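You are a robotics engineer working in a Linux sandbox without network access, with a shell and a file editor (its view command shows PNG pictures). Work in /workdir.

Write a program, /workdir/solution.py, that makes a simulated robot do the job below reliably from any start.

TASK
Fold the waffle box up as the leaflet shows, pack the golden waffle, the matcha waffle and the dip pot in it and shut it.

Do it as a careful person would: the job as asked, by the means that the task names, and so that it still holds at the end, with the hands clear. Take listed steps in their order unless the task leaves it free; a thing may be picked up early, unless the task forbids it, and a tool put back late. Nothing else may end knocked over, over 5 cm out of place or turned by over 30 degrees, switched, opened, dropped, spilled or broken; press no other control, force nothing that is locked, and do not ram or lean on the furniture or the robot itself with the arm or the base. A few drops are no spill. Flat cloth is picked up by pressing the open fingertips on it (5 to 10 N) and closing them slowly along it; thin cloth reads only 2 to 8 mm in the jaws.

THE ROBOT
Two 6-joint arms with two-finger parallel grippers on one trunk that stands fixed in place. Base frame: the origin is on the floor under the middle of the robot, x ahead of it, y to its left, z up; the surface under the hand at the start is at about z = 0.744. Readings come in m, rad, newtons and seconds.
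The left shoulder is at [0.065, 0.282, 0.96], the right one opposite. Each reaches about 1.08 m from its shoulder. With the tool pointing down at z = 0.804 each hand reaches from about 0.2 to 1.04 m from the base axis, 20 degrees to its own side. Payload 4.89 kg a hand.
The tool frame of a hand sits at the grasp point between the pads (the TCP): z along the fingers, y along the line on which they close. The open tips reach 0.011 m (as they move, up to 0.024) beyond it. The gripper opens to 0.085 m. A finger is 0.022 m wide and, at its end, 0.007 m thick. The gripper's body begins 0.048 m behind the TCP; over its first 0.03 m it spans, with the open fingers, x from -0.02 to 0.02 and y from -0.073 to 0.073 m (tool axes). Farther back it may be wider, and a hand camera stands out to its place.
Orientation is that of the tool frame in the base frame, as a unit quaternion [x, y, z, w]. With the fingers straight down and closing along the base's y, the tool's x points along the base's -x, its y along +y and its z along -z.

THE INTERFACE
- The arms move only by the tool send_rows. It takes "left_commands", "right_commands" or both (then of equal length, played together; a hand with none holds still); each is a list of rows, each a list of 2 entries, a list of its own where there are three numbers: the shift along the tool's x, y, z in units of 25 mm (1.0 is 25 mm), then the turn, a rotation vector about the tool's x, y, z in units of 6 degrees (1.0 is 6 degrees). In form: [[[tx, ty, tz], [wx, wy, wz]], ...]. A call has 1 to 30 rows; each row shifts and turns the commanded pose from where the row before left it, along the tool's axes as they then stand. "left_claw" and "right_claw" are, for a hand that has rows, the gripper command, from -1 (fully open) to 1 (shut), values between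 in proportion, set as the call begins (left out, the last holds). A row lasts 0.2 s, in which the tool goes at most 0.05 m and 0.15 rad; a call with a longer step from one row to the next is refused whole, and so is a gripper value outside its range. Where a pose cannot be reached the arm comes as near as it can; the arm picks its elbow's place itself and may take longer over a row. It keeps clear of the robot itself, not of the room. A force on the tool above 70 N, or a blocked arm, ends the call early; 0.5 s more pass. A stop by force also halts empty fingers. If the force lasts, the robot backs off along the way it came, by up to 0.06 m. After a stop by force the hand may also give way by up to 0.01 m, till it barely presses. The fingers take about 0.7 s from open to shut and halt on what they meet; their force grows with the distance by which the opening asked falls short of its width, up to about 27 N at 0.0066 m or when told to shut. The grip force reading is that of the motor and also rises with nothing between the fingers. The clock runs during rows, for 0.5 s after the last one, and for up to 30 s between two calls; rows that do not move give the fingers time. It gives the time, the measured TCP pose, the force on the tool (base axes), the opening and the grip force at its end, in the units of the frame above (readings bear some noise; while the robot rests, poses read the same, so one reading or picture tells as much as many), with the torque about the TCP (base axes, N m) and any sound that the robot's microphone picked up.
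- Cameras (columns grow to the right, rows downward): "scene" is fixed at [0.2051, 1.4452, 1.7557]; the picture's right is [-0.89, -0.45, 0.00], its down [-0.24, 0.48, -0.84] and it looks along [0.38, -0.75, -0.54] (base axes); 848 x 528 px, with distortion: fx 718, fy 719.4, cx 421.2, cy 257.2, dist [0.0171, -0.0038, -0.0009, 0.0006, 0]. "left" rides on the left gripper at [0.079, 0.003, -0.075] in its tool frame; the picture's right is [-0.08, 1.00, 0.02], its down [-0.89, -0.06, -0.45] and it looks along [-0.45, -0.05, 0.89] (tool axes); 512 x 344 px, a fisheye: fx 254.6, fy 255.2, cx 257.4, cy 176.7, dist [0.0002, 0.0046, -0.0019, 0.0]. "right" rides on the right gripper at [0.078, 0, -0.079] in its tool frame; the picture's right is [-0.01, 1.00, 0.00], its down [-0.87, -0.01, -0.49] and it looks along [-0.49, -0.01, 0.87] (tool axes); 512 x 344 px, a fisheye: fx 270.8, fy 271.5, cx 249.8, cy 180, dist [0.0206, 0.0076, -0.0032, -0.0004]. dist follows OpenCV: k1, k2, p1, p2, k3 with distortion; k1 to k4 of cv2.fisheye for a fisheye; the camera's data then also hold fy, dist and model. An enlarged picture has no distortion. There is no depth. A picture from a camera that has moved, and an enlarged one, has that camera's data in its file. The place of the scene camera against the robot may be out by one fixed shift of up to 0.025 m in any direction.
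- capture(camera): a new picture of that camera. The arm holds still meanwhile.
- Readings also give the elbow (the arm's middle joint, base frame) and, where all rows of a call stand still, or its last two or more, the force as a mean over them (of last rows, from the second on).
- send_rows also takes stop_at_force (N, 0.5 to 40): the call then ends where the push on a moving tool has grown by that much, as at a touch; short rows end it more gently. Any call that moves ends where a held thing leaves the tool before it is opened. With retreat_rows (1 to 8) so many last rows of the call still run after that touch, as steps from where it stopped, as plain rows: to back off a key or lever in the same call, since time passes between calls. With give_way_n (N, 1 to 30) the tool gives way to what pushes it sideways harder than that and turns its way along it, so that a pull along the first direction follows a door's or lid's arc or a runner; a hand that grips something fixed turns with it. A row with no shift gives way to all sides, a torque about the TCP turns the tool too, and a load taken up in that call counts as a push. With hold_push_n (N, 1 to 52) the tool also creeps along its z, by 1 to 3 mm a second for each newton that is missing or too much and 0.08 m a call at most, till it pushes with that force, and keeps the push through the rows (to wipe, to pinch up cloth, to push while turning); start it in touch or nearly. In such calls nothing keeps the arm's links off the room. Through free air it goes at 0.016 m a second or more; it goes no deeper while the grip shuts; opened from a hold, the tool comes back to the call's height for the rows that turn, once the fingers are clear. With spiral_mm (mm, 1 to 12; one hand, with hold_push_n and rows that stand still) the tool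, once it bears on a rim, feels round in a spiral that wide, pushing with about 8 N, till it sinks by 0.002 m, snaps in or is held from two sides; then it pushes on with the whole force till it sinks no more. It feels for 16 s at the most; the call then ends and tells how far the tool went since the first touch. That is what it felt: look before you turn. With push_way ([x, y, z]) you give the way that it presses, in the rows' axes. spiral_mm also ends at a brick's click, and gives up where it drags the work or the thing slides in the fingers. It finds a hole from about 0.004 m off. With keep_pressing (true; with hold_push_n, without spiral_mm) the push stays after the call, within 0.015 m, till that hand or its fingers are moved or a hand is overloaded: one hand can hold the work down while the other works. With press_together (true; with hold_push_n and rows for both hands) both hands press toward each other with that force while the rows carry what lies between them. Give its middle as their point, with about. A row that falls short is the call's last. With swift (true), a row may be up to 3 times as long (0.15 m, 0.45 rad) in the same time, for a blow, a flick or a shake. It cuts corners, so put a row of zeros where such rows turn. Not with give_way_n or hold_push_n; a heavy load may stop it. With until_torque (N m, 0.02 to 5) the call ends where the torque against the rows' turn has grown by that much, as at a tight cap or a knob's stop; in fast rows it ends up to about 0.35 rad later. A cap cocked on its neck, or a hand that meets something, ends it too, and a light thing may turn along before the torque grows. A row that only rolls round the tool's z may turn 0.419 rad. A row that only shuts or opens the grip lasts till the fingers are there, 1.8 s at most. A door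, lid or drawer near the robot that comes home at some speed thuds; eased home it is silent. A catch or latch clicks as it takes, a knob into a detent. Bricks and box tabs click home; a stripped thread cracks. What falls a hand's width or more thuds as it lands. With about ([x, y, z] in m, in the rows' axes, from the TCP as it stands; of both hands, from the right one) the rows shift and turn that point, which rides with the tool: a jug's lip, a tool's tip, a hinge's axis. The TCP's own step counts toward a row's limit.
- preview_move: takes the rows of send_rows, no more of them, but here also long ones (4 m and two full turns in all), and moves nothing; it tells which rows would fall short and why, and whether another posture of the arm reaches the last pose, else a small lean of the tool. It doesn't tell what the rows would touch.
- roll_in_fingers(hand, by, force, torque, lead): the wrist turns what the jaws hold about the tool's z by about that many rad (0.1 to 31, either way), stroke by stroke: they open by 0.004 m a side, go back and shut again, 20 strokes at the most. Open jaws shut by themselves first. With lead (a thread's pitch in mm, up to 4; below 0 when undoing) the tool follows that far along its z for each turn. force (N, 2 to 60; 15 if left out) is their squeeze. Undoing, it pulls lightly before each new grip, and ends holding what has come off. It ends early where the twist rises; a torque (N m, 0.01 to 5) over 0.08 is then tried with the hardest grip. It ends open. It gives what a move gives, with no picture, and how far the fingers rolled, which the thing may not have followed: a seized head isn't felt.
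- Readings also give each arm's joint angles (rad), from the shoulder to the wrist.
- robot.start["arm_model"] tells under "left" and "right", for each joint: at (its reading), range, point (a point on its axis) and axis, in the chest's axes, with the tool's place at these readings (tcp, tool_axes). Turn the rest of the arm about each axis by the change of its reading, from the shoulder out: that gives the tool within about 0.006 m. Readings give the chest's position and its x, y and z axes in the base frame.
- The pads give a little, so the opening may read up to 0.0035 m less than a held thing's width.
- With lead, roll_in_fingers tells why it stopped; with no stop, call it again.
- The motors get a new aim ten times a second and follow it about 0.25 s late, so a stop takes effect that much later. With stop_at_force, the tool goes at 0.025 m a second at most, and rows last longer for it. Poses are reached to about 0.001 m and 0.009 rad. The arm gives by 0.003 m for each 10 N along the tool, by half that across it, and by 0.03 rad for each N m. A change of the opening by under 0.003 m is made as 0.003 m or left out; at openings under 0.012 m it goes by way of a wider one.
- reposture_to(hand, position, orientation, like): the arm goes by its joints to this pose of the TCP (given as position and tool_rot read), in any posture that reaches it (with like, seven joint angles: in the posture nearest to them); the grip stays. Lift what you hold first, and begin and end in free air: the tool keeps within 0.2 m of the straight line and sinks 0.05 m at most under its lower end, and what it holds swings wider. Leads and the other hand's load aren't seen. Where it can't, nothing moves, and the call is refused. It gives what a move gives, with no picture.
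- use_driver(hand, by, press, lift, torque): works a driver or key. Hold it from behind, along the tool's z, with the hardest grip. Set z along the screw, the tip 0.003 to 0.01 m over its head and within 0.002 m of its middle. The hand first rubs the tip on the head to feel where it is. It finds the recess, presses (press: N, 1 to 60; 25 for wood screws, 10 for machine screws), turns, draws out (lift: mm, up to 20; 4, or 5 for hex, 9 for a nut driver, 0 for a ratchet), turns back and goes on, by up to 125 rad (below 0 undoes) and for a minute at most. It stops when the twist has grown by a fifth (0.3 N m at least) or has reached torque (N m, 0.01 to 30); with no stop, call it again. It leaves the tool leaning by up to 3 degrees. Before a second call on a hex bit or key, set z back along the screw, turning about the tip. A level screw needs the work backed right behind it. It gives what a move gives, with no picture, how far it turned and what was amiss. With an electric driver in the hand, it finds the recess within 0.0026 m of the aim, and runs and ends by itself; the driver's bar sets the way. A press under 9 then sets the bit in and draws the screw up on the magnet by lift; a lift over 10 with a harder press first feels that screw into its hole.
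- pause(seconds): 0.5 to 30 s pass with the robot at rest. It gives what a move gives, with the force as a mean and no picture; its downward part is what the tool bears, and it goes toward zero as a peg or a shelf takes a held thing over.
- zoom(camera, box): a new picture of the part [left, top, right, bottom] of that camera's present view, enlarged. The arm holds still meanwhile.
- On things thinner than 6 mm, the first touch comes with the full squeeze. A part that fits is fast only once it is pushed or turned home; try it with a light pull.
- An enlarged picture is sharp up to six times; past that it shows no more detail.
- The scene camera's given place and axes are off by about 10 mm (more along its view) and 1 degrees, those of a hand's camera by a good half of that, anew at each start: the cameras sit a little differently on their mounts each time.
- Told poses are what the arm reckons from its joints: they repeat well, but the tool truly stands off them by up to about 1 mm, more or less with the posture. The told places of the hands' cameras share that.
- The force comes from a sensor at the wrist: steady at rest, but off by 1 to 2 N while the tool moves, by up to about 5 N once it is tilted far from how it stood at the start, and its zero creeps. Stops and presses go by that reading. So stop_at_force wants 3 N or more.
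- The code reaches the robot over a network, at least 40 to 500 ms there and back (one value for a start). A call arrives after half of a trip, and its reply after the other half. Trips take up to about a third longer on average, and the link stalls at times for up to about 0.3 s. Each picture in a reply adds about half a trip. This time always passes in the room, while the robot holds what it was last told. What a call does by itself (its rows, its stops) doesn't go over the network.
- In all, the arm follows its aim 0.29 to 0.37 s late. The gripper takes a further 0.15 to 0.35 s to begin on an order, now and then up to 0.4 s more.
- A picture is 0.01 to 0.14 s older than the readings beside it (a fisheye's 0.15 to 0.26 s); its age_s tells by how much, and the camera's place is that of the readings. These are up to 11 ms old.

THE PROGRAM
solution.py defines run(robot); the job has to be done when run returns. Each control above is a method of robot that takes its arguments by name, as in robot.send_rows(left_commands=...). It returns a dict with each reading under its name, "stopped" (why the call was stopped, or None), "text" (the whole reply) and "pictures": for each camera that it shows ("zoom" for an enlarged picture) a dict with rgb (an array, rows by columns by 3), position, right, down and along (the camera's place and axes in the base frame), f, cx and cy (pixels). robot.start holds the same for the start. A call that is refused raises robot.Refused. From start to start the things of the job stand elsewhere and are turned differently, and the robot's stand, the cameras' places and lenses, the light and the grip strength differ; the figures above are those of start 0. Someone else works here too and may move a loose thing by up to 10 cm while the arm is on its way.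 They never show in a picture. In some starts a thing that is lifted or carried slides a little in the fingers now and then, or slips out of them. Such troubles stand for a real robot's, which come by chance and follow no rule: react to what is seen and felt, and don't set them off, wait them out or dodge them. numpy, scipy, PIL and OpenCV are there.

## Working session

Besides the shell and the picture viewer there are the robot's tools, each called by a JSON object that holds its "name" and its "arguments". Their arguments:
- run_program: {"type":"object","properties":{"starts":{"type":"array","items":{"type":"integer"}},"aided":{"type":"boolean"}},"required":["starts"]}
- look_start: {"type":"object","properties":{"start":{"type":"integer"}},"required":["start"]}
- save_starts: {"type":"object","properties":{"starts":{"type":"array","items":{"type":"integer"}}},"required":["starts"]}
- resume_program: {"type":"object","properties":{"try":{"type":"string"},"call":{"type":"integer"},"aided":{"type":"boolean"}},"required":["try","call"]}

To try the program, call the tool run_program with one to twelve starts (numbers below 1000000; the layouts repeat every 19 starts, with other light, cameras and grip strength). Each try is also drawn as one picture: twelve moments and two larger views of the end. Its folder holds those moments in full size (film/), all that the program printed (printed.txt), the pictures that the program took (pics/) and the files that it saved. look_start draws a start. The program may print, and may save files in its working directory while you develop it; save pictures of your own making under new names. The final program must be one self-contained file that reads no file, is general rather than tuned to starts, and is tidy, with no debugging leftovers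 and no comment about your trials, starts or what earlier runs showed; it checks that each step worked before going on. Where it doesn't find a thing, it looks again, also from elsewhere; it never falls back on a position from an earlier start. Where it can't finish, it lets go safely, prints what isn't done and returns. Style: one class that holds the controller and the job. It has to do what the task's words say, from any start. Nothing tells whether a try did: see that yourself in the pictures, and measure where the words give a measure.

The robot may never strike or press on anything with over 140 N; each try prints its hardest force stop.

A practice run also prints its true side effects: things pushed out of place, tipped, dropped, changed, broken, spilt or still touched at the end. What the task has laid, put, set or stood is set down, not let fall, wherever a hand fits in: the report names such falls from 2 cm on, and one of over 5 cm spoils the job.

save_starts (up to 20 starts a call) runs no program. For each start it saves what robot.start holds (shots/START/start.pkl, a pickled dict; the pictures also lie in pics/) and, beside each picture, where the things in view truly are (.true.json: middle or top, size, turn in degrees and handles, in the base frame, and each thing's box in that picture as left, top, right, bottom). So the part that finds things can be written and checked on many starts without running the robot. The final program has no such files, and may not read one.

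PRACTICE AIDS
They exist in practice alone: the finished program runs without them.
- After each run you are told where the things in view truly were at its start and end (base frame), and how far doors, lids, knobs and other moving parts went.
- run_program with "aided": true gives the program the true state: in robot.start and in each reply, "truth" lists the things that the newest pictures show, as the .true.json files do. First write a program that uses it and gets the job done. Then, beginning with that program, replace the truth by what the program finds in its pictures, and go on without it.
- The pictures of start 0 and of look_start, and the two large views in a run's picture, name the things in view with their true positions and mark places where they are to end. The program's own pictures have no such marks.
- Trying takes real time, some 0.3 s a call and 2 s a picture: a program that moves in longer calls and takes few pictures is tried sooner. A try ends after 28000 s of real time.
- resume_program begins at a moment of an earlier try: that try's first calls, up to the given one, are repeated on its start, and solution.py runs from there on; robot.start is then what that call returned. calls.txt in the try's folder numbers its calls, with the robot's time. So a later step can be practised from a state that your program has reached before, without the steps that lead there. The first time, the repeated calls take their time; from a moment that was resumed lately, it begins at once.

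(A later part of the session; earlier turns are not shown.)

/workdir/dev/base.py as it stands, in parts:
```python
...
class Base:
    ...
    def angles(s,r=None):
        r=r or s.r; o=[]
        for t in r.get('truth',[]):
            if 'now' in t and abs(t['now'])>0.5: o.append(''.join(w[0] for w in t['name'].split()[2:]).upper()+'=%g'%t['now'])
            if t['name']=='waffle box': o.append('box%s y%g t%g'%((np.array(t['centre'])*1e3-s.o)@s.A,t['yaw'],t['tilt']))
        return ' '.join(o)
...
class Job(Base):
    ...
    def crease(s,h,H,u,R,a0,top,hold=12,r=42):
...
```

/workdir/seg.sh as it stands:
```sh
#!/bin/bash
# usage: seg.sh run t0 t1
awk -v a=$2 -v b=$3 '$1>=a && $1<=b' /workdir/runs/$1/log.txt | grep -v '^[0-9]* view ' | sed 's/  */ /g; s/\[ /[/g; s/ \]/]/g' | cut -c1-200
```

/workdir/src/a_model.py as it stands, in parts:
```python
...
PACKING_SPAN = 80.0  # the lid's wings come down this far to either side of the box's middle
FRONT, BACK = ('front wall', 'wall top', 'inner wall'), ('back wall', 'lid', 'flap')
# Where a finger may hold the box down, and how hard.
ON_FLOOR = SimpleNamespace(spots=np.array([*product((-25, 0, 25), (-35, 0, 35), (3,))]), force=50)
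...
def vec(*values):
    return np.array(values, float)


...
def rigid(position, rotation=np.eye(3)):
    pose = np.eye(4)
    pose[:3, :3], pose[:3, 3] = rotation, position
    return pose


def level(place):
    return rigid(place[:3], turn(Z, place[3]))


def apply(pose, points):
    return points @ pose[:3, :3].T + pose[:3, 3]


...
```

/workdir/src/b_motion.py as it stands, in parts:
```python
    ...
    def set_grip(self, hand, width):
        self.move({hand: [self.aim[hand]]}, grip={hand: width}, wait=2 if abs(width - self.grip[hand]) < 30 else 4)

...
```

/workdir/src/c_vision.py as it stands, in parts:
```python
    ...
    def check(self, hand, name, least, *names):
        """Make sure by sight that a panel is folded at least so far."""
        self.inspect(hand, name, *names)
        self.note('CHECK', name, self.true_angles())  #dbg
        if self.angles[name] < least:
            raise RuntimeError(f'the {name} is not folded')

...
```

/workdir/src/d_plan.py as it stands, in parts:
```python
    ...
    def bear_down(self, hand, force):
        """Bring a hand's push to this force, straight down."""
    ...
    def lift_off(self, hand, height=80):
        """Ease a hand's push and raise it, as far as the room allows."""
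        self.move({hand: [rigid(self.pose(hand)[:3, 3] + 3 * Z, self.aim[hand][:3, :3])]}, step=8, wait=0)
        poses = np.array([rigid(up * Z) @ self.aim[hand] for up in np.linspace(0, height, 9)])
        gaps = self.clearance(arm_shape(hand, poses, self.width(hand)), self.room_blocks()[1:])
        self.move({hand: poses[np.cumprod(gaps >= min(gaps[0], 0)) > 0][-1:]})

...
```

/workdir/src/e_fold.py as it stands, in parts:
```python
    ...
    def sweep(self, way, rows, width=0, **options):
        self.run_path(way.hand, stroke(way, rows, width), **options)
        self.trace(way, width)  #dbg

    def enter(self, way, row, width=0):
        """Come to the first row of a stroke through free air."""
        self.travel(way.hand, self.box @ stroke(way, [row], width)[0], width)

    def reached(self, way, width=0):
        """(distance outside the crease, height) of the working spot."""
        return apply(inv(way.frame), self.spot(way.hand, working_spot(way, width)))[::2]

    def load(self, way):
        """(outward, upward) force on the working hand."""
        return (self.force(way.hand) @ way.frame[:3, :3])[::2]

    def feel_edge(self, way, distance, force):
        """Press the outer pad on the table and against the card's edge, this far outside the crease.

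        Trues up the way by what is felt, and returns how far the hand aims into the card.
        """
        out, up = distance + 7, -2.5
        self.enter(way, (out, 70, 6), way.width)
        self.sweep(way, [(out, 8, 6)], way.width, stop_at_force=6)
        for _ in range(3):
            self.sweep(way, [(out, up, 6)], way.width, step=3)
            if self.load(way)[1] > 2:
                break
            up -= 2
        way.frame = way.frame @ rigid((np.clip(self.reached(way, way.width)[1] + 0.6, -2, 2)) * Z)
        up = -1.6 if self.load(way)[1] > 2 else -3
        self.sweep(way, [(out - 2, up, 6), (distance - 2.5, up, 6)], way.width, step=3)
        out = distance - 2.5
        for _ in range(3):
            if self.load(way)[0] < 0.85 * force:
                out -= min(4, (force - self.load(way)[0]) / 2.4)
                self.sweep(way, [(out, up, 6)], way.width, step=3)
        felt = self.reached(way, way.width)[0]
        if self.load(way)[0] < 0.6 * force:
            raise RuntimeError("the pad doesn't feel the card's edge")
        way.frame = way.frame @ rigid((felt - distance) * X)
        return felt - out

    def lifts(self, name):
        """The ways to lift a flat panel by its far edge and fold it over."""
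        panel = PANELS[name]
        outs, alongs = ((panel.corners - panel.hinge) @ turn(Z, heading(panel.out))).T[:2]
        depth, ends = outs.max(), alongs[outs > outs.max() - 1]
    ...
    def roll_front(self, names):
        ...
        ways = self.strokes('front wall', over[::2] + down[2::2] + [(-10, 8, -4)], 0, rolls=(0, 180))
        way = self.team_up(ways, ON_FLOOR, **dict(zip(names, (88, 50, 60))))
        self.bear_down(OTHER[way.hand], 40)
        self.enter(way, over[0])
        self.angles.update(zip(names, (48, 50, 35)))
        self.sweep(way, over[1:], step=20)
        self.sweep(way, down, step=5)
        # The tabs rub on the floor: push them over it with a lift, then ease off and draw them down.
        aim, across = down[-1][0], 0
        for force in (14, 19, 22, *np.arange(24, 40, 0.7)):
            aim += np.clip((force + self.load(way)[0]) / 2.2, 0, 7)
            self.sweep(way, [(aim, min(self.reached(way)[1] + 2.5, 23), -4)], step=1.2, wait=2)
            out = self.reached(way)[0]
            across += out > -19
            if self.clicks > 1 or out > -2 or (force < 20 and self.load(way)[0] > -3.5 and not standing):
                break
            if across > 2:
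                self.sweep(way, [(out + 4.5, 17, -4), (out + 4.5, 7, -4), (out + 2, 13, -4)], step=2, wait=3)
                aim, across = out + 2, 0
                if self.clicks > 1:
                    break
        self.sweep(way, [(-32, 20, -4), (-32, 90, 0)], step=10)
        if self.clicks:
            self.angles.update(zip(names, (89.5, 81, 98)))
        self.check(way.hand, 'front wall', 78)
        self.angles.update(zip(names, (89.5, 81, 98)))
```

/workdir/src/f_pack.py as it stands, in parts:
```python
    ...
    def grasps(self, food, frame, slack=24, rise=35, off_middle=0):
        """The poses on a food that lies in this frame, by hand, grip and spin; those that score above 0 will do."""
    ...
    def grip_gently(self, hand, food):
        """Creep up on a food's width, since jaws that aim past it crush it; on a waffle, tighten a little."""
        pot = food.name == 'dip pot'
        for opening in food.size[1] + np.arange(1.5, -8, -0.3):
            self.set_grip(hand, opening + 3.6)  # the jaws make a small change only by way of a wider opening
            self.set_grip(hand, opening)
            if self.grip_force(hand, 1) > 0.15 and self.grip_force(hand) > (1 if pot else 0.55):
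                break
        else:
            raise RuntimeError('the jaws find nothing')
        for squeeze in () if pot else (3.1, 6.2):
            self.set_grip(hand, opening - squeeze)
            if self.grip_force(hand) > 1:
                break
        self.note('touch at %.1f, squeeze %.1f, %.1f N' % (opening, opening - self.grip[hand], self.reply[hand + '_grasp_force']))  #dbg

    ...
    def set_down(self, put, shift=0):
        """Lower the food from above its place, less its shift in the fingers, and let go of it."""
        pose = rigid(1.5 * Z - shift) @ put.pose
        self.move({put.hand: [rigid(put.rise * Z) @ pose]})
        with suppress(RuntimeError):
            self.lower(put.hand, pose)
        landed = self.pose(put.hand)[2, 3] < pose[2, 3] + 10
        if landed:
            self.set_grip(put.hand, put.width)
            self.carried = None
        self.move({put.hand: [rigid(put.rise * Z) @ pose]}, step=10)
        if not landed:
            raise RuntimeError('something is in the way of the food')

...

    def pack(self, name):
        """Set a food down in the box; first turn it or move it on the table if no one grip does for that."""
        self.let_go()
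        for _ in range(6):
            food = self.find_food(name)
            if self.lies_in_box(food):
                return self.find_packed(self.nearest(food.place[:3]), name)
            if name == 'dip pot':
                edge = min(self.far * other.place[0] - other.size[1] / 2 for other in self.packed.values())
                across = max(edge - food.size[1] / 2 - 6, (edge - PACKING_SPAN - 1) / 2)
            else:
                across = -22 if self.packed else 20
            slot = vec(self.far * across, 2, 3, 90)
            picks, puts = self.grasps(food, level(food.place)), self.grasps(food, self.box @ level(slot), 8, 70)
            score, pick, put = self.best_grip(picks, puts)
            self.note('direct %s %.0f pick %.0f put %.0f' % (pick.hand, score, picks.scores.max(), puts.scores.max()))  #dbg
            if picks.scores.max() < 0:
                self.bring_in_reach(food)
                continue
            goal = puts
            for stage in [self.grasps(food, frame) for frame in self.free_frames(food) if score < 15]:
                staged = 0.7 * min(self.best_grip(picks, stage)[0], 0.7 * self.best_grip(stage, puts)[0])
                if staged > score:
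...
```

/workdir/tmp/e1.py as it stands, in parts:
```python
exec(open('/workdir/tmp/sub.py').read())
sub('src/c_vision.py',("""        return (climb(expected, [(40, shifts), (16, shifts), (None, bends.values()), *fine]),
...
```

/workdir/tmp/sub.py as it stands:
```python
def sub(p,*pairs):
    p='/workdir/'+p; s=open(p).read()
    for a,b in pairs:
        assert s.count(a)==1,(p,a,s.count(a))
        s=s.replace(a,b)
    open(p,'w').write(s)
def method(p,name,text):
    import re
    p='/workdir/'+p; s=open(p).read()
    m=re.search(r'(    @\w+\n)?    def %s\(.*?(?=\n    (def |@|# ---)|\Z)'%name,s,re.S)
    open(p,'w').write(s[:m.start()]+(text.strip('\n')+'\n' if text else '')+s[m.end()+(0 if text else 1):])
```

```bash
cd /workdir && grep -n 'def ' src/c_vision.py && sed -n '/def look/,/def spot_food/p' src/c_vision.py | head -150
```

```text
3:    def view(self, camera, picture=None):
16:    def in_sight(view, points):
33:    def card_depth(view, poses, points):
44:    def look(self, hand, points, distance, unlike=()):
73:    def table_grid(self, cell=4):
77:    def slopes(self, view, grid, channel, blur, faint=8):
85:    def match_outline(slope, points, normals, yaw, cell=4):
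95:    def spot_blank(self, views):
111:    def card_edges(self, view, reach):
128:        def outline(poses, shifts=[0] * len(rims)):
151:    def fit_box(self, views, names=(), reaches=(6, 3, 2), calibrate=False):
162:        def misses(values):
172:        def costs(values, scale):
187:    def card_cues(self, view):
200:    def match_box(self, views, names):
208:        def likeness(values):
224:        def climb(values, stages):
252:    def find_box(self, views, names):
264:    def card_points(self, names=PANELS):
268:    def inspect(self, hand, *names):
286:    def check(self, hand, name, least, *names):
293:    def find_table(self, views):
302:        def strongest(across, near, far, start, end, signed):
316:    def find_leaflet(self, views):
326:        def best_of(places):
349:    def table_top(self, cell, height=0):
354:    def before_leaflet(self, view, points):
360:    def coloured_like(self, view, name, points):
373:    def spot_food(self, view, name, lift=0):
398:    def food_shift(self, hand, food, pose):
410:    def see_foods(self, view):
417:    def nearest(point):
420:    def look_at_table(self, middle, distance, unlike=()):
425:    def find_food(self, name):
438:    def survey(self):
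    def look(self, hand, points, distance, unlike=()):
        """Take a picture from where the hand sees these points best, and unlike earlier views."""
        middle = (points.min(0) + points.max(0)) / 2
        eyes, slants = [], []
        for slant, bearing, roll in product((0, 15, 30, 45), range(0, 360, 30), range(0, 360, 30)):
            if slant or not bearing:
                facing = turn(turn(Z, bearing) @ Y, slant) @ turn(Z, roll) @ DOWN
                eyes.append(rigid(middle - facing[:, 2] * distance / cos(slant), facing @ turn(X, -10)))
                slants.append(slant)
        poses = np.array(eyes) @ inv(self.mount[hand])
        shape, other = arm_shape(hand, poses, OPEN), self.shape(OTHER[hand])
        gaps = self.clearance(shape, self.room_blocks() + self.card_blocks(), other)
        *rows, now, rest = stances(hand, np.r_[poses, [self.aim[hand], self.rest_pose(hand)]])
        for share in (0.12, 0.25, 0.4):
            on_the_way = stance_poses(hand, np.array(rows) + share * (rest - rows))
            gaps = np.minimum(gaps, arm_gaps(arm_shape(hand, on_the_way, OPEN), other))
        scores = {}
        for k in np.flatnonzero((gaps > 20) & (poses[:, 2, 2] < -0.55)):
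            own = SimpleNamespace(centres=shape.centres[k:k + 1, :12], radii=shape.radii[:12])
            seen = self.in_sight(SimpleNamespace(lens=self.lens[hand], eye=eyes[k], arms=[own, other]), points)
            novelty = min([1] + [norm(eyes[k][:3, :3] - view.eye[:3, :3]) / 3
                                 + norm(eyes[k][:3, 3] - view.eye[:3, 3]) / 700 for view in unlike])
            ease = min(gaps[k], 60) / 400 - abs(rows[k][6] - now[6]) / 3000
            scores[k] = seen.mean() + 0.8 * novelty - (slants[k] / 80) ** 2 + ease
        if not scores:
            raise RuntimeError(f'the {hand} hand has nowhere to look from')
        self.travel(hand, poses[max(scores, key=scores.get)], OPEN)
        return self.view(hand)

    def table_grid(self, cell=4):
        x, y = np.meshgrid(np.arange(250, 1450, cell), np.arange(-950, 1000, cell))
        return np.dstack([x, y, np.full(x.shape, self.place[2])])

    def slopes(self, view, grid, channel, blur, faint=8):
        """The gradient of one colour over the table's plane, with strong edges levelled."""
        image = cv2.GaussianBlur(sample(view.rgb, project(view.lens, view.eye, grid))[..., channel], (0, 0), blur)
        slope = np.dstack(np.gradient(image)[::-1])
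        seen = cv2.resize(np.float32(self.in_sight(view, grid[::3, ::3])), image.shape[::-1])
        return np.float32(slope / (norm(slope, axis=2, keepdims=True) + faint) * seen[..., None])

    @staticmethod
    def match_outline(slope, points, normals, yaw, cell=4):
        """How well a bright shape with this outline and yaw fits at each cell of the grid."""
        rotation = turn(Z, yaw)[:2, :2]
        cells = np.round(points[:, :2] @ rotation.T / cell).astype(int)
        reach = abs(cells).max()
        kernel = np.zeros((2 * reach + 1, 2 * reach + 1, 2), np.float32)
        np.add.at(kernel, (cells[:, 1] + reach, cells[:, 0] + reach), -normals[:, :2] @ rotation.T)
        return sum(cv2.filter2D(slope[..., k], -1, kernel[..., k], borderType=cv2.BORDER_CONSTANT)
                   for k in (0, 1)) / len(points)

    def spot_blank(self, views):
        """The flat blank's rough place in the view that shows it best, or None."""
        grid = self.table_grid()
        points, normals = (np.concatenate([getattr(p, key) for p in PANELS.values()]) for key in ('rim', 'normals'))
        above = SimpleNamespace(eye=rigid(1e4 * Z))
        outer = np.isinf(self.card_depth(above, panel_poses(np.eye(4), {}), points + 5 * normals))
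        best = 0.35, None
        for view in views:
            slope = self.slopes(view, grid, 0, 1.5)
            for yaw in range(0, 360, 3):
                fit = self.match_outline(slope, points[outer], normals[outer], yaw)
                if fit.max() > best[0]:
                    best = fit.max(), np.r_[grid.reshape(-1, 3)[fit.argmax()], yaw]
        self.note('spot_blank', best)  #dbg
        return best[1]

    def card_edges(self, view, reach):
        """Look for edges within reach (pixels) of the card's outline.

        Returns how many of its points are in sight, and a function that tells by how much
        given poses of the panels miss the edges found.
        """
        poses = panel_poses(self.box, self.angles)
        rims, acrosses, alongs = [], [], []
        for name, panel in PANELS.items():
            alongs.append(np.cross(panel.normals, Z))
            rays = unit(panel.rim - apply(inv(poses[name]), view.eye[:3, 3]))
            across = unit(np.cross(rays, alongs[-1]))
            acrosses.append(across * np.sign((across * panel.normals).sum(1, keepdims=True)))
            cut_in_view = (rays * panel.normals).sum(1) < 0
            overhang = np.where(panel.cut, abs(across[:, 2]) * np.where(cut_in_view, 0.3, 1), 1)
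            rims.append(panel.rim + 1.5 * overhang[:, None] * acrosses[-1])

        def outline(poses, shifts=[0] * len(rims)):
            return np.concatenate([apply(pose, rim + shift) for pose, rim, shift in zip(poses.values(), rims, shifts)])

        points = outline(poses)
        across, along = outline(poses, acrosses) - points, outline(poses, alongs) - points
        pixels = project(view.lens, view.eye, points)
        normals = unit(project(view.lens, view.eye, points + across) - pixels)
        usable = self.in_sight(view, points)
        for beyond in (2, 6):
            usable &= np.isinf(self.card_depth(view, poses, points + beyond * across))
        offsets = np.arange(-reach - 2, reach + 3)
        profile = np.mean([sample(view.rgb, project(view.lens, view.eye, points + aside * along)[:, None]
                                  + normals[:, None] * offsets[:, None]) for aside in np.linspace(-5, 5, 5)], 0) @ (1, 0, -0.6)
        drop = profile[:, :-2] - profile[:, 2:]
        peak = 1 + (drop[:, 1:-1] * (1 - 0.4 * abs(offsets[2:-2]) / reach)).argmax(1)
        before, at, after = (drop[np.arange(len(peak)), peak + k] for k in (-1, 0, 1))
        found = usable & (at > 15) & (at >= before) & (at >= after)
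        shift = offsets[1 + peak] + 0.5 * (after - before) / np.maximum(2 * at - before - after, 1e-3)
        pixels = pixels + normals * shift[:, None]
        self.edges = pixels, usable, found  #dbg
        return usable.sum(), lambda poses: ((project(view.lens, view.eye, outline(poses)[found]) - pixels[found])
                                            * normals[found]).sum(1)

    def fit_box(self, views, names=(), reaches=(6, 3, 2), calibrate=False):
        """Fit the box's place and these fold angles to its outline; if asked, its height and the cameras too.

        Returns the share of the outline that lies where it should.
        """
        free = [0, 1, 2, 3] if calibrate else [0, 1, 3]
        cameras = HANDS if calibrate else ()
        loose = [name for name, panel in PANELS.items() if panel.parent == 'lid' and self.angles[name] > 20]
        doubts = {**dict.fromkeys(loose, 5), **dict.fromkeys(names, 15)}
        expected = vec(*(self.angles[name] for name in doubts))

        def misses(values):
            self.place[free], bends, trims = np.split(values, [len(free), len(free) + len(doubts)])
            self.angles.update(zip(doubts, expected + bends))
            for camera, trim in zip(cameras, trims.reshape(-1, 6)):
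                self.trim[camera] = rigid(trim[:3], Rotation.from_rotvec(trim[3:] / 500).as_matrix())
            for view in views:
                view.eye = view.told @ self.trim[view.camera]
            poses = panel_poses(self.box, self.angles)
            return np.concatenate([edge(poses) for edge in edges])

        def costs(values, scale):
            miss = misses(values) / scale
            return np.r_[values[len(free):] / spreads, scale * np.sign(miss) * np.sqrt(np.log1p(miss ** 2))]

        spreads = vec(*doubts.values(), *[8] * 6 * len(cameras))
        values = np.r_[self.place[free], 0 * spreads]
        for reach in reaches:
            counts, edges = zip(*(self.card_edges(view, reach) for view in views))
            if len(misses(values)) < 30:
                return 0
            values = least_squares(costs, values, args=[reach / 4], max_nfev=25).x
        share = (abs(misses(values)) < 1.3).sum() / sum(counts)
        self.note('fit_box share %.2f n %d' % (share, sum(counts)), self.place, self.box_error(), self.angle_error(doubts)) if calibrate else 0  #dbg
        return share

    def card_cues(self, view):
        """The view without distortion: where it is card-coloured (up to 1) or not (-1), and dark cut edges."""
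        rays = np.dstack([*np.meshgrid(*(np.arange(-half, half) for half in FLAT_MIDDLE)),
                          np.full(2 * FLAT_MIDDLE[::-1], FLAT_FOCUS)]) @ view.eye[:3, :3].T
        points = view.eye[:3, 3] + rays * (view.eye[2, 3] - self.place[2]) / np.maximum(-rays[..., 2:], 20)
        seen = cv2.resize(np.float32(self.in_sight(view, points[2::4, 2::4])), points.shape[1::-1]) > 0.9
        red, _, blue = np.moveaxis(np.log(sample(view.rgb, project(view.lens, view.eye, points)) + 8), 2, 0)
```

```bash
cd /workdir && for r in 066_start104 ; do echo "== $r"; grep -v ' view ' runs/$r/log.txt | awk '/STEP/{on=0} /STEP roll_front/{on=1} on' | grep -E ' sw |heard|box' | sed 's/  */ /g; s/\[ /[/g; s/ \]/]/g; s/ sw . / /; s/ t0//' | sed -n '18,50p' | cut -d' ' -f2- ; done; echo; grep -v ' view ' runs/066_start99/log.txt | awk '/STEP/{on=0} /STEP roll_front/{on=1} on' | sed 's/  */ /g; s/\[ /[/g; s/ \]/]/g; s/ sw . / /; s/ t0//; s/ H .*//; s/ [LR][A-Z]*=[0-9.]*//g' | cut -c1-110 | sed -n '8,50p'
```

```text
== 066_start104
[-17.6 23.8] F [-29.6 -0.4] IW=101.6 WT=71.8
[-15.5 23.5] F [-28. -0.9] FW=89.7 IW=107.2 WT=69.8
[-15.3 12.7] F [-4.7 -1.8] IW=109.3
[-14.6 13.1] F [-16.4 0.3] IW=110
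[-14.1 13.2] F [-30.8 0.5] 
[-13.6 13.] F [-32.8 0.5] 
[-13.7 12.9] F [-4.9 0.3] IW=105.1 WT=75.1
[-13.6 13.] F [-18.2 -0.6] 
[-13.1 13.] F [-32.9 -1.8] 
[-12.4 13.] F [-34.8 -1.7] 
[-12.6 11.9] F [-5.4 0.3] IW=104.3 WT=76
[-12.6 12.] F [-20.8 -1.9] 
[-12.1 12.1] F [-33.7 -2.1] 
[-11. 12.1] F [-36.7 -1.3] 
[-11.3 11.8] F [-7.5 0.3] IW=103.6 WT=76.7
[-11.3 11.9] F [-20.2 -1.] 
[-31. 90.] F [-0.7 0.1] IW=102.3
fit_box share 0.78 n 360 [703.3 245.8 741.4 45.9] true-est [-0.7 1.1 -0.9] yaw 0.1 FW 91/90 IW 40/102
fit_box share 0.74 n 713 [703.2 246.1 741.4 45.9] true-est [-0.9 0.8 -0.9] yaw 0.1 FW 90/90 IW 41/102

868 [-33.2 16.6] F [-6. 3.6] FW=89.8 IW=62 WT=96.6
871 [-31. 18.4] F [-11.9 -3.9] FW=88.9 IW=64.8 WT=95.5
872 [-30.2 19.3] F [-17.1 -7.] IW=66.2 WT=94.5
874 [-29.2 19.3] F [-21.5 -9.] IW=68.6 WT=92.8
876 [-27.5 19.7] F [-18.9 -7.6] IW=75.6 WT=88
877 [-25.6 19.9] F [-21.1 -8.] IW=82.4 WT=83.4
879 [-23.8 20.1] F [-21.8 -8.3] IW=88.9 WT=79.1
880 [-21.9 20.1] F [-22.1 -8.6] IW=95.4 WT=75.1
882 [-19.9 20.3] F [-21.7 -7.7] IW=101.7 WT=71.6
883 >> ['stopped in row 5 (right hand): the force on the tool passed its limit at 70 N (the readings are from 
886 TROUBLE the left arm stopped: stopped in row 5 (right hand): the force on the tool passed its limit at 70 
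886 STEP roll_front ('front wall', 'wall top', 'inner wall')
901 resync right [1.4 2.6 2.5] 0.012
910 fit_box share 0.75 n 355 [706.1 108.7 742.1 181.2] true-est [1.1 0.6 -0.6] yaw -0.2 FW 91/90 WT 28/70 IW 3
917 resync left [-0.5 0.1 1.5] 0.003
918 fit_box share 0.66 n 735 [706. 108.5 742.1 181.2] true-est [1. 0.4 -0.6] yaw -0.2 FW 91/90 WT 34/70 IW 41/
918 team left room 21 cost 0 hold 1
930 resync left [-1.1 -0.4 -0.9] 0.004
936 resync right [2.3 -0.6 -0.1] 0.012
946 press r at [-4.1 27.2 8.9] err [-3. -0.9 26.3] F [0.8 -0.7 47.4] w0.0 FW=89.8 IW=108.3 WT=69.6 true-est [1
952 resync left [1.6 0.6 0.5] 0.006
953 fit_box share 0.73 n 304 [706.9 108.5 742.1 181.2] true-est [1.9 0.5 -0.6] yaw -0.2 
961 resync left [-1.1 0.2 -1.1] 0.005
966 [-27.9 65.2] F [1.8 0.4] FW=51.5 IW=64.4 WT=52.4
971 [-29. 14.7] F [1.6 0.2] FW=50.8
973 [-21.9 18.] F [1.4 0.3] FW=44.6 IW=62.2
976 [-32.1 90.5] F [1.8 0.6] 
982 fit_box share 0.66 n 259 [707.4 108. 742.1 181.1] true-est [2.4 -0.1 -0.6] yaw -0.1 FW 47/45 IW 67/62
988 fit_box share 0.63 n 531 [706.4 108.2 742.1 181.2] true-est [1.4 0.2 -0.6] yaw -0.2 FW 46/45 IW 67/62
988 CHECK front wall 
988 TROUBLE the front wall is not folded
988 STEP roll_front ('front wall', 'wall top', 'inner wall')
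994 resync left [2.2 -0.4 1.] 0.006
1003 resync right [2.2 0.1 0.2] 0.010
1011 resync left [-2.6 -1.9 1.7] 0.010
1012 fit_box share 0.63 n 359 [706.5 109. 742.1 181.1] true-est [1.5 1. -0.6] yaw -0.1 FW 42/45 WT 69/52 IW 49
1019 fit_box share 0.66 n 763 [705.3 108.9 742.1 181.4] true-est [0.3 0.9 -0.6] yaw -0.4 FW 39/? WT 75/52 IW 3
1019 team left room 21 cost 0 hold 1
1030 resync left [1. -0.4 2.7] 0.005
1037 resync right [1.1 -1.9 -1.3] 0.009
1047 press r at [-4.3 27.8 9.1] err [-3. -0.1 26.5] F [0.3 -0.4 47.7] w0.0 true-est [0.3 0.9 -0.6] yaw -0.4
1053 resync left [-0.7 0.4 -1.7] 0.010
1054 fit_box share 0.66 n 297 [706.9 109.4 742.1 181.1] true-est [2. 1.4 -0.6] yaw -0.1 FW 40/45 IW 43/62
```

```bash
cd /workdir && cp -r src tmp/src_067
cat > tmp/p1.py <<'EOF'
exec(open('/workdir/tmp/sub.py').read())
method('/workdir/src/e_fold.py', 'feel_edge', '''    def feel_edge(self, way, distance, force):
        """Press the outer pad on the table and against the card's edge, this far outside the crease.

        Where the table ends close by, its height is felt on the card, and the pad stays just above it.
        Trues up the way by what is felt, and returns how far the hand aims into the card.
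        """
        brink = abs(apply(inv(level(self.corner)) @ self.box @ way.frame, distance * X)[0]) < 16
        out, top = (distance - 9, 3) if brink else (distance + 7, 0)
        self.note('brink') if brink else 0  #dbg
        self.enter(way, (distance + 7, 70, 6), way.width)
        self.sweep(way, [(out, top + 8, 6)], way.width, stop_at_force=6)
        for up in (-2.5, -4.5, -6.5):
            self.sweep(way, [(out, top + up, 6)], way.width, step=3)
            if self.load(way)[1] > 2:
                break
        way.frame = way.frame @ rigid(np.clip(self.reached(way, way.width)[1] - top + 0.6, -2, 2) * Z)
        up = -0.4 if brink else -1.6 if self.load(way)[1] > 2 else -3
        if brink:
            self.sweep(way, [(out, 8, 6), (distance + 7, 8, 6), (distance + 7, up, 6)], way.width, step=4)
        out = distance - 2.5
        self.sweep(way, [(distance + 5, up, 6), (out, up, 6)], way.width, step=3)
        for _ in range(3):
            if self.load(way)[0] < 0.85 * force:
                out -= min(4, (force - self.load(way)[0]) / 2.4)
                self.sweep(way, [(out, up, 6)], way.width, step=3)
        felt = self.reached(way, way.width)[0]
        if self.load(way)[0] < 0.6 * force:
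            raise RuntimeError("the pad doesn't feel the card's edge")
        way.frame = way.frame @ rigid(vec(felt - distance, 0, brink))
        return felt - out
''')
sub('/workdir/src/e_fold.py',
('''        aim, across = down[-1][0], 0
''', '''        aim, across, draws = down[-1][0], 0, 0
'''),
('''                aim, across = out + 2, 0
                if self.clicks > 1:
                    break
        self.sweep(way, [(-32, 20, -4), (-32, 90, 0)], step=10)
        if self.clicks:
            self.angles.update(zip(names, (89.5, 81, 98)))
        self.check(way.hand, 'front wall', 78)
        self.angles.update(zip(names, (89.5, 81, 98)))
''', '''                aim, across, draws = out + 2, 0, draws + 1
                if self.clicks > 1 or draws > 2:
                    break
        self.sweep(way, [(-32, 20, -4), (-32, 80, 0)], step=10)
        if self.clicks < 2:
            self.press_home(way)
        self.angles.update(zip(names, ROLLED))
        self.check(way.hand, 'front wall', 78)
        self.angles.update(zip(names, ROLLED))

    def press_home(self, way):
        """Press on the top of the rolled wall till its tabs click."""
        self.sweep(way, [(-7, 80, 0), (-7, 53, 0)], step=4)
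        for force in (25, 35, 45, 55):
            if self.clicks < 2:
                self.bear_down(way.hand, force)
        self.lift_off(way.hand, 30)
        self.angles.update(zip(FRONT, ROLLED))
        if not self.clicks and self.retries < 2:
            raise RuntimeError("the tabs don't click home")
'''))
sub('/workdir/src/a_model.py', ('''# Where a finger may hold''', '''ROLLED = (89.5, 81, 98)  # the front's angles once its tabs are home
# Where a finger may hold'''))
sub('/workdir/src/f_pack.py',
('''        for squeeze in () if pot''', '''        food.size[1] = opening + 1
        for squeeze in () if pot'''),
('''            self.set_grip(put.hand, put.width)
            self.carried = None''', '''            self.set_grip(put.hand, self.carried.size[1] + 8)
            self.carried = None'''),
('''            if name == 'dip pot':
                edge = min(self.far * other.place[0] - other.size[1] / 2 for other in self.packed.values())
                across = max(edge - food.size[1] / 2 - 6, (edge - PACKING_SPAN - 1) / 2)
            else:
                across = -22 if self.packed else 20
            slot = vec(self.far * across, 2, 3, 90)
            picks, puts = self.grasps(food, level(food.place)), self.grasps(food, self.box @ level(slot), 8, 70)
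''', '''            picks, puts = self.grasps(food, level(food.place)), self.grasps(food, self.slot(food), 2, 70)
'''),
('''    def pack(self, name):''', '''    def slot(self, food):
        """The frame in the box in which a food is set down, beside those that are packed."""
        across = 20
        if self.packed:
            edge = min(self.far * other.place[0] - other.size[1] / 2 for other in self.packed.values())
            if food.name == 'dip pot':
                across = max(edge - food.size[1] / 2 - 6, (edge - PACKING_SPAN - 1) / 2)
            else:
                across = min(edge - food.size[1] / 2 - 20, -21)
        return self.box @ level(vec(self.far * across, 2, 3, 90))

    def pack(self, name):'''))
EOF
python3 tmp/p1.py && ./seg.sh 067_start106 110 200 | sed 's/ H .*//' | cut -c1-170; echo; ./seg.sh 067_start112 2130 2330 | sed 's/ H / H/; s/ t0//' | cut -c1-170
```

```text
2137 box 0.70 0.70 0.70 true-est [1.3 -1.4 -1.] yaw -0.0 BW 36/31 L 6/11
2162 box 0.70 0.69 0.70 true-est [0.5 -1.3 -1.] yaw 0.7 BW 34/32 L 9/11
2170 box 0.70 0.70 0.70 true-est [0.6 -1.3 -1.] yaw 0.7 BW 35/32 L 8/11
2170 team left room 25 cost 0 hold 1
2187 resync right [1.2 -0.9 -0.2] 0.008
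2196 press r at [-0.4 -63.9 61.7] err [1.3 -0.2 9.3] F [0.1 0.8 17.6] w0.0 IW=89.8 WT=89.4 true-est [0.6 -1.3 -1.] yaw 0.7
2200 box 0.62 0.63 0.62 true-est [0.8 -1.8 -1.] yaw 0.3 BW 34/? L 10/?
2208 box 0.55 0.56 0.55 true-est [1.2 -1.5 -1.] yaw 0.4 BW 36/32 L 8/?
2228 sw l [2.5 44.8] F [0.4 -0.5] BW=60.3 IW=86.9 LBE=88 L=18.2 RBE=88 WT=92.3 H[0.3 0.2 0.5] [2. -97.8 -1.] yaw 0.4
2228 55 r at [-0.6 -60.5 52.5] err [0. -0.3 0.2] F [0.3 0.2 0.5] w0.0 true-est [2. -97.8 -1.] yaw 0.4
2228 TROUBLE the box has slipped away
2228 STEP shut ('back wall', 'lid', 'flap')
2248 box 0.43 0.26 0.43 true-est [2.8 -1.8 -1.] yaw -0.3 BW 57/44 L -10/15 F 105/47
2256 box 0.38 0.00 0.38 true-est [2.8 -1. -1.] yaw -0.3 BW 56/44 L -9/15 F 127/47
2269 resync left [0.2 1.7 0.3] 0.004
2270 box 0.64 0.65 0.64 true-est [1.6 -1. -1.] yaw -0.2 BW 49/44 L 8/15 F 109/47
2270 move by [-24.3 104.7 0. -0.7] from -40
2270 slide left room 25 cost 0
2278 box 0.51 0.54 0.51 true-est [1.5 -1.1 -1.] yaw -0.0 BW 48/44 L 12/15
2286 box 0.55 0.53 0.55 true-est [1.5 -1.2 -1.] yaw -0.1 BW 48/? L 11/15
2293 resync left [0.5 -1.7 0.1] 0.004
2312 box 0.36 0.38 0.36 true-est [2.7 -1. -1.] yaw 0.5 BW 53/? L 6/15
2320 resync left [-0.1 1.8 0.3] 0.006
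2321 box 0.48 0.51 0.48 true-est [2.6 -0.7 -1.] yaw -0.2 BW 53/44 L -8/15
2321 team left room 25 cost 0 hold 1Traceback (most recent call last):
  File "/workdir/tmp/p1.py", line 2, in <module>
    method('/workdir/src/e_fold.py', 'feel_edge', '''    def feel_edge(self, way, distance, force):
    ~~~~~~^^^^^^^^^^^^^^^^^^^^^^^^^^^^^^^^^^^^^^^^^^^^^^^^^^^^^^^^^^^^^^^^^^^^^^^^^^^^^^^^^^^^^^^^^
            """Press the outer pad on the table and against the card's edge, this far outside the crease.
            ^^^^^^^^^^^^^^^^^^^^^^^^^^^^^^^^^^^^^^^^^^^^^^^^^^^^^^^^^^^^^^^^^^^^^^^^^^^^^^^^^^^^^^^^^^^^^
    ...<27 lines>...
            return felt - out
            ^^^^^^^^^^^^^^^^^
    ''')
    ^^^^
  File "<string>", line 9, in method
FileNotFoundError: [Errno 2] No such file or directory: '/workdir//workdir/src/e_fold.py'
```

```bash
cd /workdir && ./seg.sh 067_start99 470 680 | sed 's/ H / H/; s/ t0//' | cut -c1-170 | grep -v resync; grep -c . runs/067_start99/calls.txt; grep -h 'TROUBLE' runs/066_*/log.txt | cut -c1-100 | head -20
```

```text
473 ear top r at [-58.2 41.3 16.1] err [-0.6 -0.2 1.1] F [-0.1 -0.1 -0.3] w0.0 LBE=147.6 LS=86.4 true-est [1.3 1.1 -0.3] yaw -0.1
476 ear off r at [-119.2 62.2 42.8] err [-0.8 -1.1 0.8] F [-0. -0.1 -0.7] w0.0 LBE=86.8 LS=85.7 true-est [1.3 1.1 -0.3] yaw -0.1
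479 side r at [-103.4 63.5 42.6] err [-5. 0.2 0.6] F [-16.2 -2.5 -3.7] w0.0 LS=92 true-est [1.3 2.1 -0.3] yaw -0.1
490 box 0.56 0.56 0.56 true-est [-0.1 1.5 -0.3] yaw -0.2 LBE 79/87
490 CHECK left back ear LS=90.3
490 STEP fold_ear right back ear
490 team right room 25 cost 1 hold 0
490 press l at [0.4 9.2 8.8] err [-4.8 -0.6 23.] F [2.3 -0. 49.6] w0.0 true-est [-0.1 1.5 -0.3] yaw -0.2
516 >> ["stopped in row 7 (right hand): the force on the tool changed by as much as was asked; the commanded pose now lies on the row's line, as far along as t"]
518 TROUBLE the right arm stopped: stopped in row 7 (right hand): the force on the tool changed by as much as was asked; the commanded pose now lies on the row's line, as
518 STEP fold_ear right back ear
537 box 0.57 0.57 0.57 true-est [0.1 0.7 -0.3] yaw -0.4 RBE 18/18
544 box 0.63 0.63 0.63 true-est [0.2 0.9 -0.3] yaw -0.3 RBE 18/18
544 team right room 25 cost 1 hold 1
567 press l at [-24.8 -26.3 7.3] err [-4.8 -1.6 24.1] F [1.6 1.7 50.3] w0.0 RBE=18.2 true-est [0.2 0.9 -0.3] yaw -0.3
576 box 0.53 0.53 0.53 true-est [0.5 1.1 -0.3] yaw -0.4 
593 >> ["stopped in row 8 (right hand): the force on the tool changed by as much as was asked; the commanded pose now lies on the row's line, as far along as t"]
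596 TROUBLE the right arm stopped: stopped in row 8 (right hand): the force on the tool changed by as much as was asked; the commanded pose now lies on the row's line, as
596 STEP fold_ear right back ear
611 box 0.59 0.59 0.59 true-est [-0.5 0.8 -0.3] yaw -0.4 RBE 25/32
611 team right room 25 cost 0 hold 1
632 press l at [-29.8 -27.5 7.3] err [-4.5 -1.3 24.3] F [2. -0.7 49.] w0.0 RBE=31.7 RS=86.7 true-est [-0.5 0.8 -0.3] yaw -0.4
639 box 0.62 0.62 0.62 true-est [-0.7 1.6 -0.3] yaw -0.4 
657 ear 90 r at [45.8 86.4 15.2] err [-0.7 1. 0.2] F [1.4 0.3 -0.4] w0.0 RBE=90.6 RS=87.4 true-est [-0.7 1.6 -0.3] yaw -0.4
666 ear top r at [55.8 42.2 15.2] err [-0.8 0.2 0.3] F [0.3 0.5 -0.7] w0.0 RBE=145.1 RS=84.8 true-est [-0.7 1.6 -0.3] yaw -0.4
669 ear off r at [117.1 62.9 42.1] err [-0.6 -0.4 0.1] F [0.3 0.5 -0.1] w0.0 RBE=85.3 true-est [-0.7 1.6 -0.3] yaw -0.4
671 side r at [99.6 63.2 42.1] err [2.3 -0.1 0.1] F [10.8 -0.1 2.9] w0.0 RS=92 true-est [-0.7 1.6 -0.3] yaw -0.4
691
2245 TROUBLE the lid is not folded
2344 TROUBLE the left arm stopped: stopped in row 7 (left hand): the force on the tool changed by as
2393 TROUBLE the right hand finds nothing to press on
2436 TROUBLE the right hand finds nothing to press on
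406 TROUBLE the left arm stopped: stopped in row 7 (left hand): the force on the tool changed by as 
2036 TROUBLE the dip pot has moved
240 TROUBLE the left side is not folded
379 TROUBLE the left side is not folded
527 TROUBLE the left side is not folded
627 TROUBLE the left arm stopped: stopped in row 2 (left hand): the force on the tool passed its lim
2214 TROUBLE the left arm stopped: stopped in row 8 (left hand): the force on the tool changed by as
2260 TROUBLE the box can't be made out
2344 TROUBLE the box can't be made out
2383 TROUBLE the box can't be made out
503 TROUBLE the right arm stopped: stopped in row 7 (right hand): the force on the tool changed by a
886 TROUBLE the left arm stopped: stopped in row 5 (right hand): the force on the tool passed its li
988 TROUBLE the front wall is not folded
1089 TROUBLE the front wall is not folded
1194 TROUBLE the front wall is not folded
```

```bash
cd /workdir && sed -i "s#'/workdir/src/#'src/#g" tmp/p1.py && python3 tmp/p1.py && ./seg.sh 067_start106 110 200 | sed 's/ H .*//' | cut -c1-170; echo; for d in runs/066_* runs/067_*; do echo -n "${d:5}: "; grep -v ' view ' $d/log.txt | awk '/STEP/{on=0} /STEP raise_lid/{on=1} on' | grep -E ' sw |box |team' | sed 's/  */ /g; s/\[ /[/g; s/ \]/]/g; s/ H .*//; s/.* yaw [-0-9.]*//; s/ t0//; s/ [LR][A-Z][A-Z]*=[0-9.]*//g; s/^[0-9]* sw . \[[^]]*\]//; s/^[0-9]* team//; s/room 25 cost 0 hold 1//' | tr '\n' ';'; echo; done
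```

```text
126 fit_box share 0.84 n 4617 [760.2 197.6 733.3 11.7] true-est [-0.3 -0.5 0.2] yaw 0.3 t0 
126 foods g: true-est [0.6 1.5 -0.3] yaw -0 t0 [95 45 20] m: true-est [1.7 0.9 -0.3] yaw 0 t0 [95 45 20] d: true-est [-5.1 2. -0.3] yaw 22 t0 [49 49 24]
126 STEP fold_up left side
126 team right room 25 cost 0 hold 1
147 press l at [20.3 -6.7 7.4] err [5.6 0.4 23.7] F [0.6 0.2 47.8] w0.0 true-est [0.7 -0.7 0.2] yaw 0.3 t0
157 >> ['right hand out of reach, approached as far as the arm can: row 2 (row 2: the arm would meet the other arm; short by 0.035 m and 0.122 rad)']
157 TROUBLE the right arm stopped: out of reach
157 STEP fold_up left side
165 resync right [-1.2 -0.8 -1.4] 0.003
174 box 0.82 0.82 0.82 true-est [-0.6 -0.6 0.2] yaw 0.3 t0 LS -0/0
174 team right room 25 cost 0 hold 1
200 press l at [-4.1 28.5 8.9] err [5.7 0.7 22.4] F [-0.7 -0.8 49.3] w0.0 true-est [0.3 -0.8 0.2] yaw 0.3 t0

066_start102:  F 60/60 LW 98/97 RW 92/90 BW 33/30 L 3/4; F 59/60 LW 98/97 RW 92/90 BW 33/30 L 3/4; F 61/60 LW 100/97 RW 91/90 BW 35/30 L -1/4; F 60/? LW 99/97 RW 90/? BW 33/? L 1/4; left ; F 60/? LW 99/? RW 91/90 BW 33/30 L 1/?; F 60/60 LW 99/97 RW 91/? BW 34/? L 0/?; F [2.8 0.1] IW=86.8 L=33.1 WT=92.4; F [0.4 -1.2] L=11.1; F 52/54 LW 99/? RW 92/? BW 32/31 L 11/?; F 53/54 LW 98/? RW 90/? BW 33/31 L 10/?;
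066_start104:  left ; F 60/? LW 96/? RW 91/90 BW 34/32 L 3/?; F 59/59 LW 96/? RW 91/? BW 34/32 L 4/?; F [2.3 0.5] IW=90.7 L=32.8 WT=88.5; F [0.5 -0.7] L=10.8; F 56/53 LW 96/? RW 91/? BW 39/33 L 4/?; F 55/? LW 96/95 RW 91/? BW 38/33 L 5/?;
066_start108:  right ; F 62/61 LW 90/88 RW 99/? BW 34/? L 3/?; F 61/? LW 89/? RW 99/98 BW 34/32 L 4/?; F [1.5 0.6] IW=92 L=33.9 WT=87.2; F [0.2 -0.1] L=11.4; F 54/? LW 90/? RW 99/98 BW 37/33 L 7/?; F 54/54 LW 90/? RW 98/? BW 35/33 L 9/?;
066_start113: 
066_start96:  right room 25 cost 8 hold 1; F 57/59 LW 90/89 RW 97/? BW 31/? L 4/?; F 57/? LW 89/? RW 97/96 BW 30/29 L 4/?; F [2. -0.5] IW=92.8 L=32.4 WT=86.4; F [-0.1 -0.9] L=11; F 52/51 LW 90/? RW 97/? BW 34/32 L 8/?; F 51/? LW 89/? RW 97/96 BW 34/32 L 9/?;
066_start97:  left ; F 59/? LW 99/? RW 97/96 BW 34/32 L 3/?; F 60/60 LW 99/97 RW 97/? BW 36/? L 1/?; F 59/? LW 98/? RW 97/? BW 35/32 L 2/5; F [1.8 -0.1] IW=90.9 L=34.1 WT=88.3; F [0.5 -0.2] L=11.4; F 53/? LW 99/? RW 97/96 BW 37/32 L 7/?; F 54/54 LW 98/97 RW 97/? BW 35/? L 8/?;
066_start98:  left ; F 56/59 LW 99/? RW 92/? BW 30/29 L 4/?; F 57/59 LW 97/96 RW 91/? BW 30/? L 3/?; F [2.6 -0.4] IW=85.7 L=33.9 WT=93.5; F [1.3 -0.3] L=11.4; F 51/? LW 97/96 RW 91/? BW 33/32 L 11/?; F 51/52 LW 95/? RW 92/? BW 34/32 L 10/?;
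066_start99: 
067_start100:  left ; BW 28/? L 6/?; BW 27/28 L 6/?; F [1.8 -0.6] IW=96.6 L=33.6 WT=82.6; F [0.2 0.] L=11.6; BW 32/? L 1/?; BW 35/32 L 7/12;
067_start101: 
067_start102:  BW 32/31 L 3/4; BW 33/31 L 3/4; BW 32/31 L 3/4; BW 32/31 L 3/4; left ; BW 34/31 L 1/?; BW 32/? L 4/?; F [2.9 -0.9] L=33.5; F [-0.1 -1.] IW=91.4 L=11.3 WT=87.8; BW 37/32 L 6/?; BW 37/32 L 6/?;
067_start105:  right ; BW 33/31 L 3/?; BW 33/31 L 4/?; F [2.1 -0.6] IW=92.3 L=33.2 WT=86.9; F [0.1 -1.1] L=11.2; BW 39/33 L 4/?; BW 37/33 L 7/?;
067_start106:  left ; BW 32/30 L 2/?; BW 31/30 L 4/?; F [1.9 -0.5] IW=93.3 L=33.5 WT=85.9; F [0.1 0.4] L=11.3; BW 36/33 L 8/?; BW 35/33 L 8/?;
067_start107:  right ; BW 35/? L 2/?; BW 34/33 L 3/?; F [1.7 -0.1] IW=90.8 L=33.5 WT=88.5; F [-0.6 -0.9] L=11.1; BW 37/32 L 6/?; BW 36/32 L 7/11;
067_start109:  left ; BW 35/32 L 1/?; BW 35/? L 2/?; F [2.5 -0.4] IW=92.3 L=33.1 WT=86.9; F [0.3 -0.6] L=11.1; BW 35/32 L 7/?; BW 36/32 L 7/?; BW 36/32 L 6/11;
067_start110:  right room 25 cost 8 hold 1; BW 27/27 L 5/?; BW 27/27 L 5/?; F [1.5 -0.2] IW=92.3 L=33.6 WT=87; F [0.3 -0.6] L=11.3; BW 32/? L 11/?; BW 31/30 L 11/?;
067_start112:  left ; BW 35/33 L 2/?; BW 37/33 L 1/?; F [2.6 0.7] IW=94.4 L=32.7 WT=84.8; F [0.3 -0.4] L=10.6; BW 39/31 L 1/?; BW 38/31 L 2/?;
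067_start113:  left ; BW 34/33 L 4/?; BW 35/? L 3/?; F [1.8 1.1] IW=93.5 L=33.5 WT=85.7; F [0.7 -0.4] L=11.3; BW 33/32 L 9/?; BW 34/? L 9/?;
067_start97:  left ; BW 34/32 L 3/?; BW 34/? L 1/?; F [1.8 0.2] IW=92.9 L=33.8 WT=86.3; F [-0.2 0.2] L=11.3; BW 40/32 L 3/?; BW 35/? L 8/?;
067_start99: 
```

```bash
cd /workdir && for d in runs/066_* runs/067_*; do echo -n "${d:5}: "; grep -v ' view ' $d/log.txt | awk '/STEP/{on=0} /STEP shut/{on=1} on' | grep -E ' press | 55 [lr]' | head -4 | sed 's/  */ /g; s/\[ /[/g; s/ \]/]/g; s/ err [^]]*\]//; s/ yaw.*//; s/ w0.0//; s/ [LR][A-Z][A-Z]*=[0-9.]*//g; s/ IW=[0-9.]*//; s/true-est//' | cut -d' ' -f4- | tr '\n' ';'; echo; done | grep at; ./seg.sh 067_start112 2321 2500 | sed 's/ H / H/; s/ t0//; s/ err [^]]*\]//' | cut -c1-170 | grep -v resync
```

```text
066_start102: at [-48. -66.1 63.8] F [-0.4 1.1 18.9]  [0.1 -1.5 0.5];at [-45. -68. 63.5] F [-1.5 -1. 18.8]  [1.6 -4. 0.5];at [-46. -65.8 63.5] F [-1.3 -0.2 17.8]  [0.6 -1.4 0.5];at [-45.7 -65.7 63.5] F [-1.2 0.6 17.6]  [1. -1.6 0.5];
066_start104: at [-1. -65.2 63.9] F [-2.1 1.7 19.8]  [-0.1 -1. -0.9];at [-0.9 -65.4 63.9] F [-1.3 1.7 19.5]  [-0.2 -1.1 -0.9];
066_start108: at [-0.2 -65.5 64.2] F [1.5 0.6 17.7] WT=87.9  [0.4 -1. -0.1];at [-0.1 -64.8 64.2] F [1.3 0.2 17.7]  [0.5 -0.2 -0.1];
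066_start96: at [-0.2 -64.8 62.4] F [1.7 0.8 19.1] WT=89.8  [-1.9 -0.5 -1.7];at [0.1 -64. 62.3] F [0.7 0.8 17.2]  [-2.5 -0.6 -1.7];
066_start97: at [-50.8 -64.7 64.7] F [2.1 1.5 18.9]  [-0.3 -0.9 0.6];at [-49.7 -65.6 64.6] F [0.7 0.2 18.6]  [1.2 -2.2 0.6];
066_start98: at [-0.9 -63.5 62.4] F [-0.8 0.9 17.5]  [-2.3 -1.3 0.];at [1.1 -64.3 62.2] F [-0.4 -1.2 17.3]  [-0.6 -3.3 0.];
067_start100: at [-0.1 -66.8 63.9] F [1.1 0.7 18.3]  [0.4 -1.3 0.];at [-0.1 -67. 63.9] F [0.4 0.4 18.4]  [0.4 -2.1 0.];
067_start102: at [-46. -66.9 63.8] F [0.9 0.2 17.5]  [-0. -2.2 0.3];at [-45.6 -67.3 63.8] F [0.2 -0.3 17.6]  [0.6 -3.5 0.3];
067_start105: at [-0.2 -65.4 63.8] F [2.2 1. 19.3]  [-1. -1.2 0.2];at [0.2 -65.6 63.7] F [-0.5 0.1 18.8]  [-0.8 -1.3 0.2];
067_start106: at [0.9 -65.4 63.9] F [-1.2 -0.2 18.8]  [-0.1 -1.2 0.2];at [0.8 -65.3 63.9] F [-1. 0.2 18.4]  [0. -1.2 0.2];
067_start107: at [-0.3 -65.3 63.8] F [2.3 -0.5 20.2]  [0.1 -0.9 -0.3];at [-0.6 -66.1 63.9] F [1.1 -1.3 19.5]  [-0.9 -1.7 -0.3];
067_start109: at [-0.2 -64.7 63.9] F [-1.1 0.6 18.8]  [1.7 0.2 -0.4];at [-0.8 -65.7 63.9] F [-0.5 -0.2 18.1]  [1.5 -2.2 -0.4];
067_start110: at [-0.9 -65. 63.4] F [1.1 -0.6 19.2]  [0.9 -1.4 0.2];at [-1.2 -65.3 63.4] F [0.4 -1.2 19.]  [-0.3 -1.3 0.2];
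067_start112: at [-0.4 -63.9 61.7] F [0.1 0.8 17.6] WT=89.4  [0.6 -1.3 -1.];at [-0.6 -60.5 52.5] F [0.3 0.2 0.5]  [2. -97.8 -1.];at [0.3 -65.5 62.5] F [-1.9 0.2 18.5] BW=44.2 L=15.3  [2.4 -1.7 -1.];at [-0.2 -66.3 62.4] F [-0.4 0.3 20.3]  [2. -2.2 -1.];
067_start113: at [-46.7 -66.8 64.1] F [1.6 -0. 19.7]  [-0.7 -0.7 0.6];at [-46.4 -67. 64.1] F [0.1 -0.1 19.3]  [-0.2 -2.3 0.6];
067_start97: at [0.7 -66. 64.6] F [-0.4 -0.2 19.2]  [0.7 -0.6 0.6];at [-0. -65.7 64.6] F [-0.5 -0.5 19.]  [0.5 -1.7 0.6];
2321 box 0.48 0.51 0.48 true-est [2.6 -0.7 -1.] yaw -0.2 BW 53/44 L -8/15
2321 team left room 25 cost 0 hold 1
2341 press r at [0.3 -65.5 62.5] F [-1.9 0.2 18.5] w0.0 BW=44.2 LBE=86.8 L=15.3 RBE=86.9 true-est [2.4 -1.7 -1.] yaw -0.2
2346 box 0.38 0.38 0.38 true-est [1.7 -27.4 -1.] yaw -0.5 BW 62/44 L -9/?
2353 box 0.49 0.49 0.49 true-est [2. -2.2 -1.] yaw -0.4 BW 56/? L -7/?
2372 sw l [2.4 45.2] F [2.5 -0.3] BW=90.5 LBE=90 L=50 RBE=90 H[-0.4 0.3 20.3] [2. -2.2 -1.] yaw -0.4
2372 55 r at [-0.2 -66.3 62.4] F [-0.4 0.3 20.3] w0.0 true-est [2. -2.2 -1.] yaw -0.4
2385 sw l [2.2 44.9] F [-0.5 1.5] L=62.3
2385 68 l at [1.6 41.8 56.1] F [-1.2 -0.5 1.5] w75.3 true-est [1.9 -6.3 -1.] yaw -0.4
2391 in r at [1.1 -67.2 62.9] F [-1.2 -2.9 9.2] w0.0 BW=88.7 L=77.2 LF=108.6 true-est [2.2 2.9 -1.] yaw -0.4
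2391 in l at [1. 42.3 50.1] F [-1.6 4.5 -2.3] w75.6 true-est [2.2 2.9 -1.] yaw -0.4
2398 sw l [2.5 44.7] F [0.6 0.1] BW=87.6 L=91.4 LF=88.2 RLW=93.6
2418 held l at [0.9 40.4 40.9] F [-1. 0.1 -0.3] w75.3 true-est [2.9 -2.5 -1.] yaw -0.4
2422 sw l [20.8 99.7] F [0.1 -1.7] 
2430 box 0.63 0.64 0.63 true-est [1.3 -1. -1.] yaw 0.0 BW 89/88 L 93/92
2437 box 0.62 0.57 0.62 true-est [1.7 -0.9 -1.] yaw 0.0 BW 89/? L 94/92
2437 CHECK lid 
```

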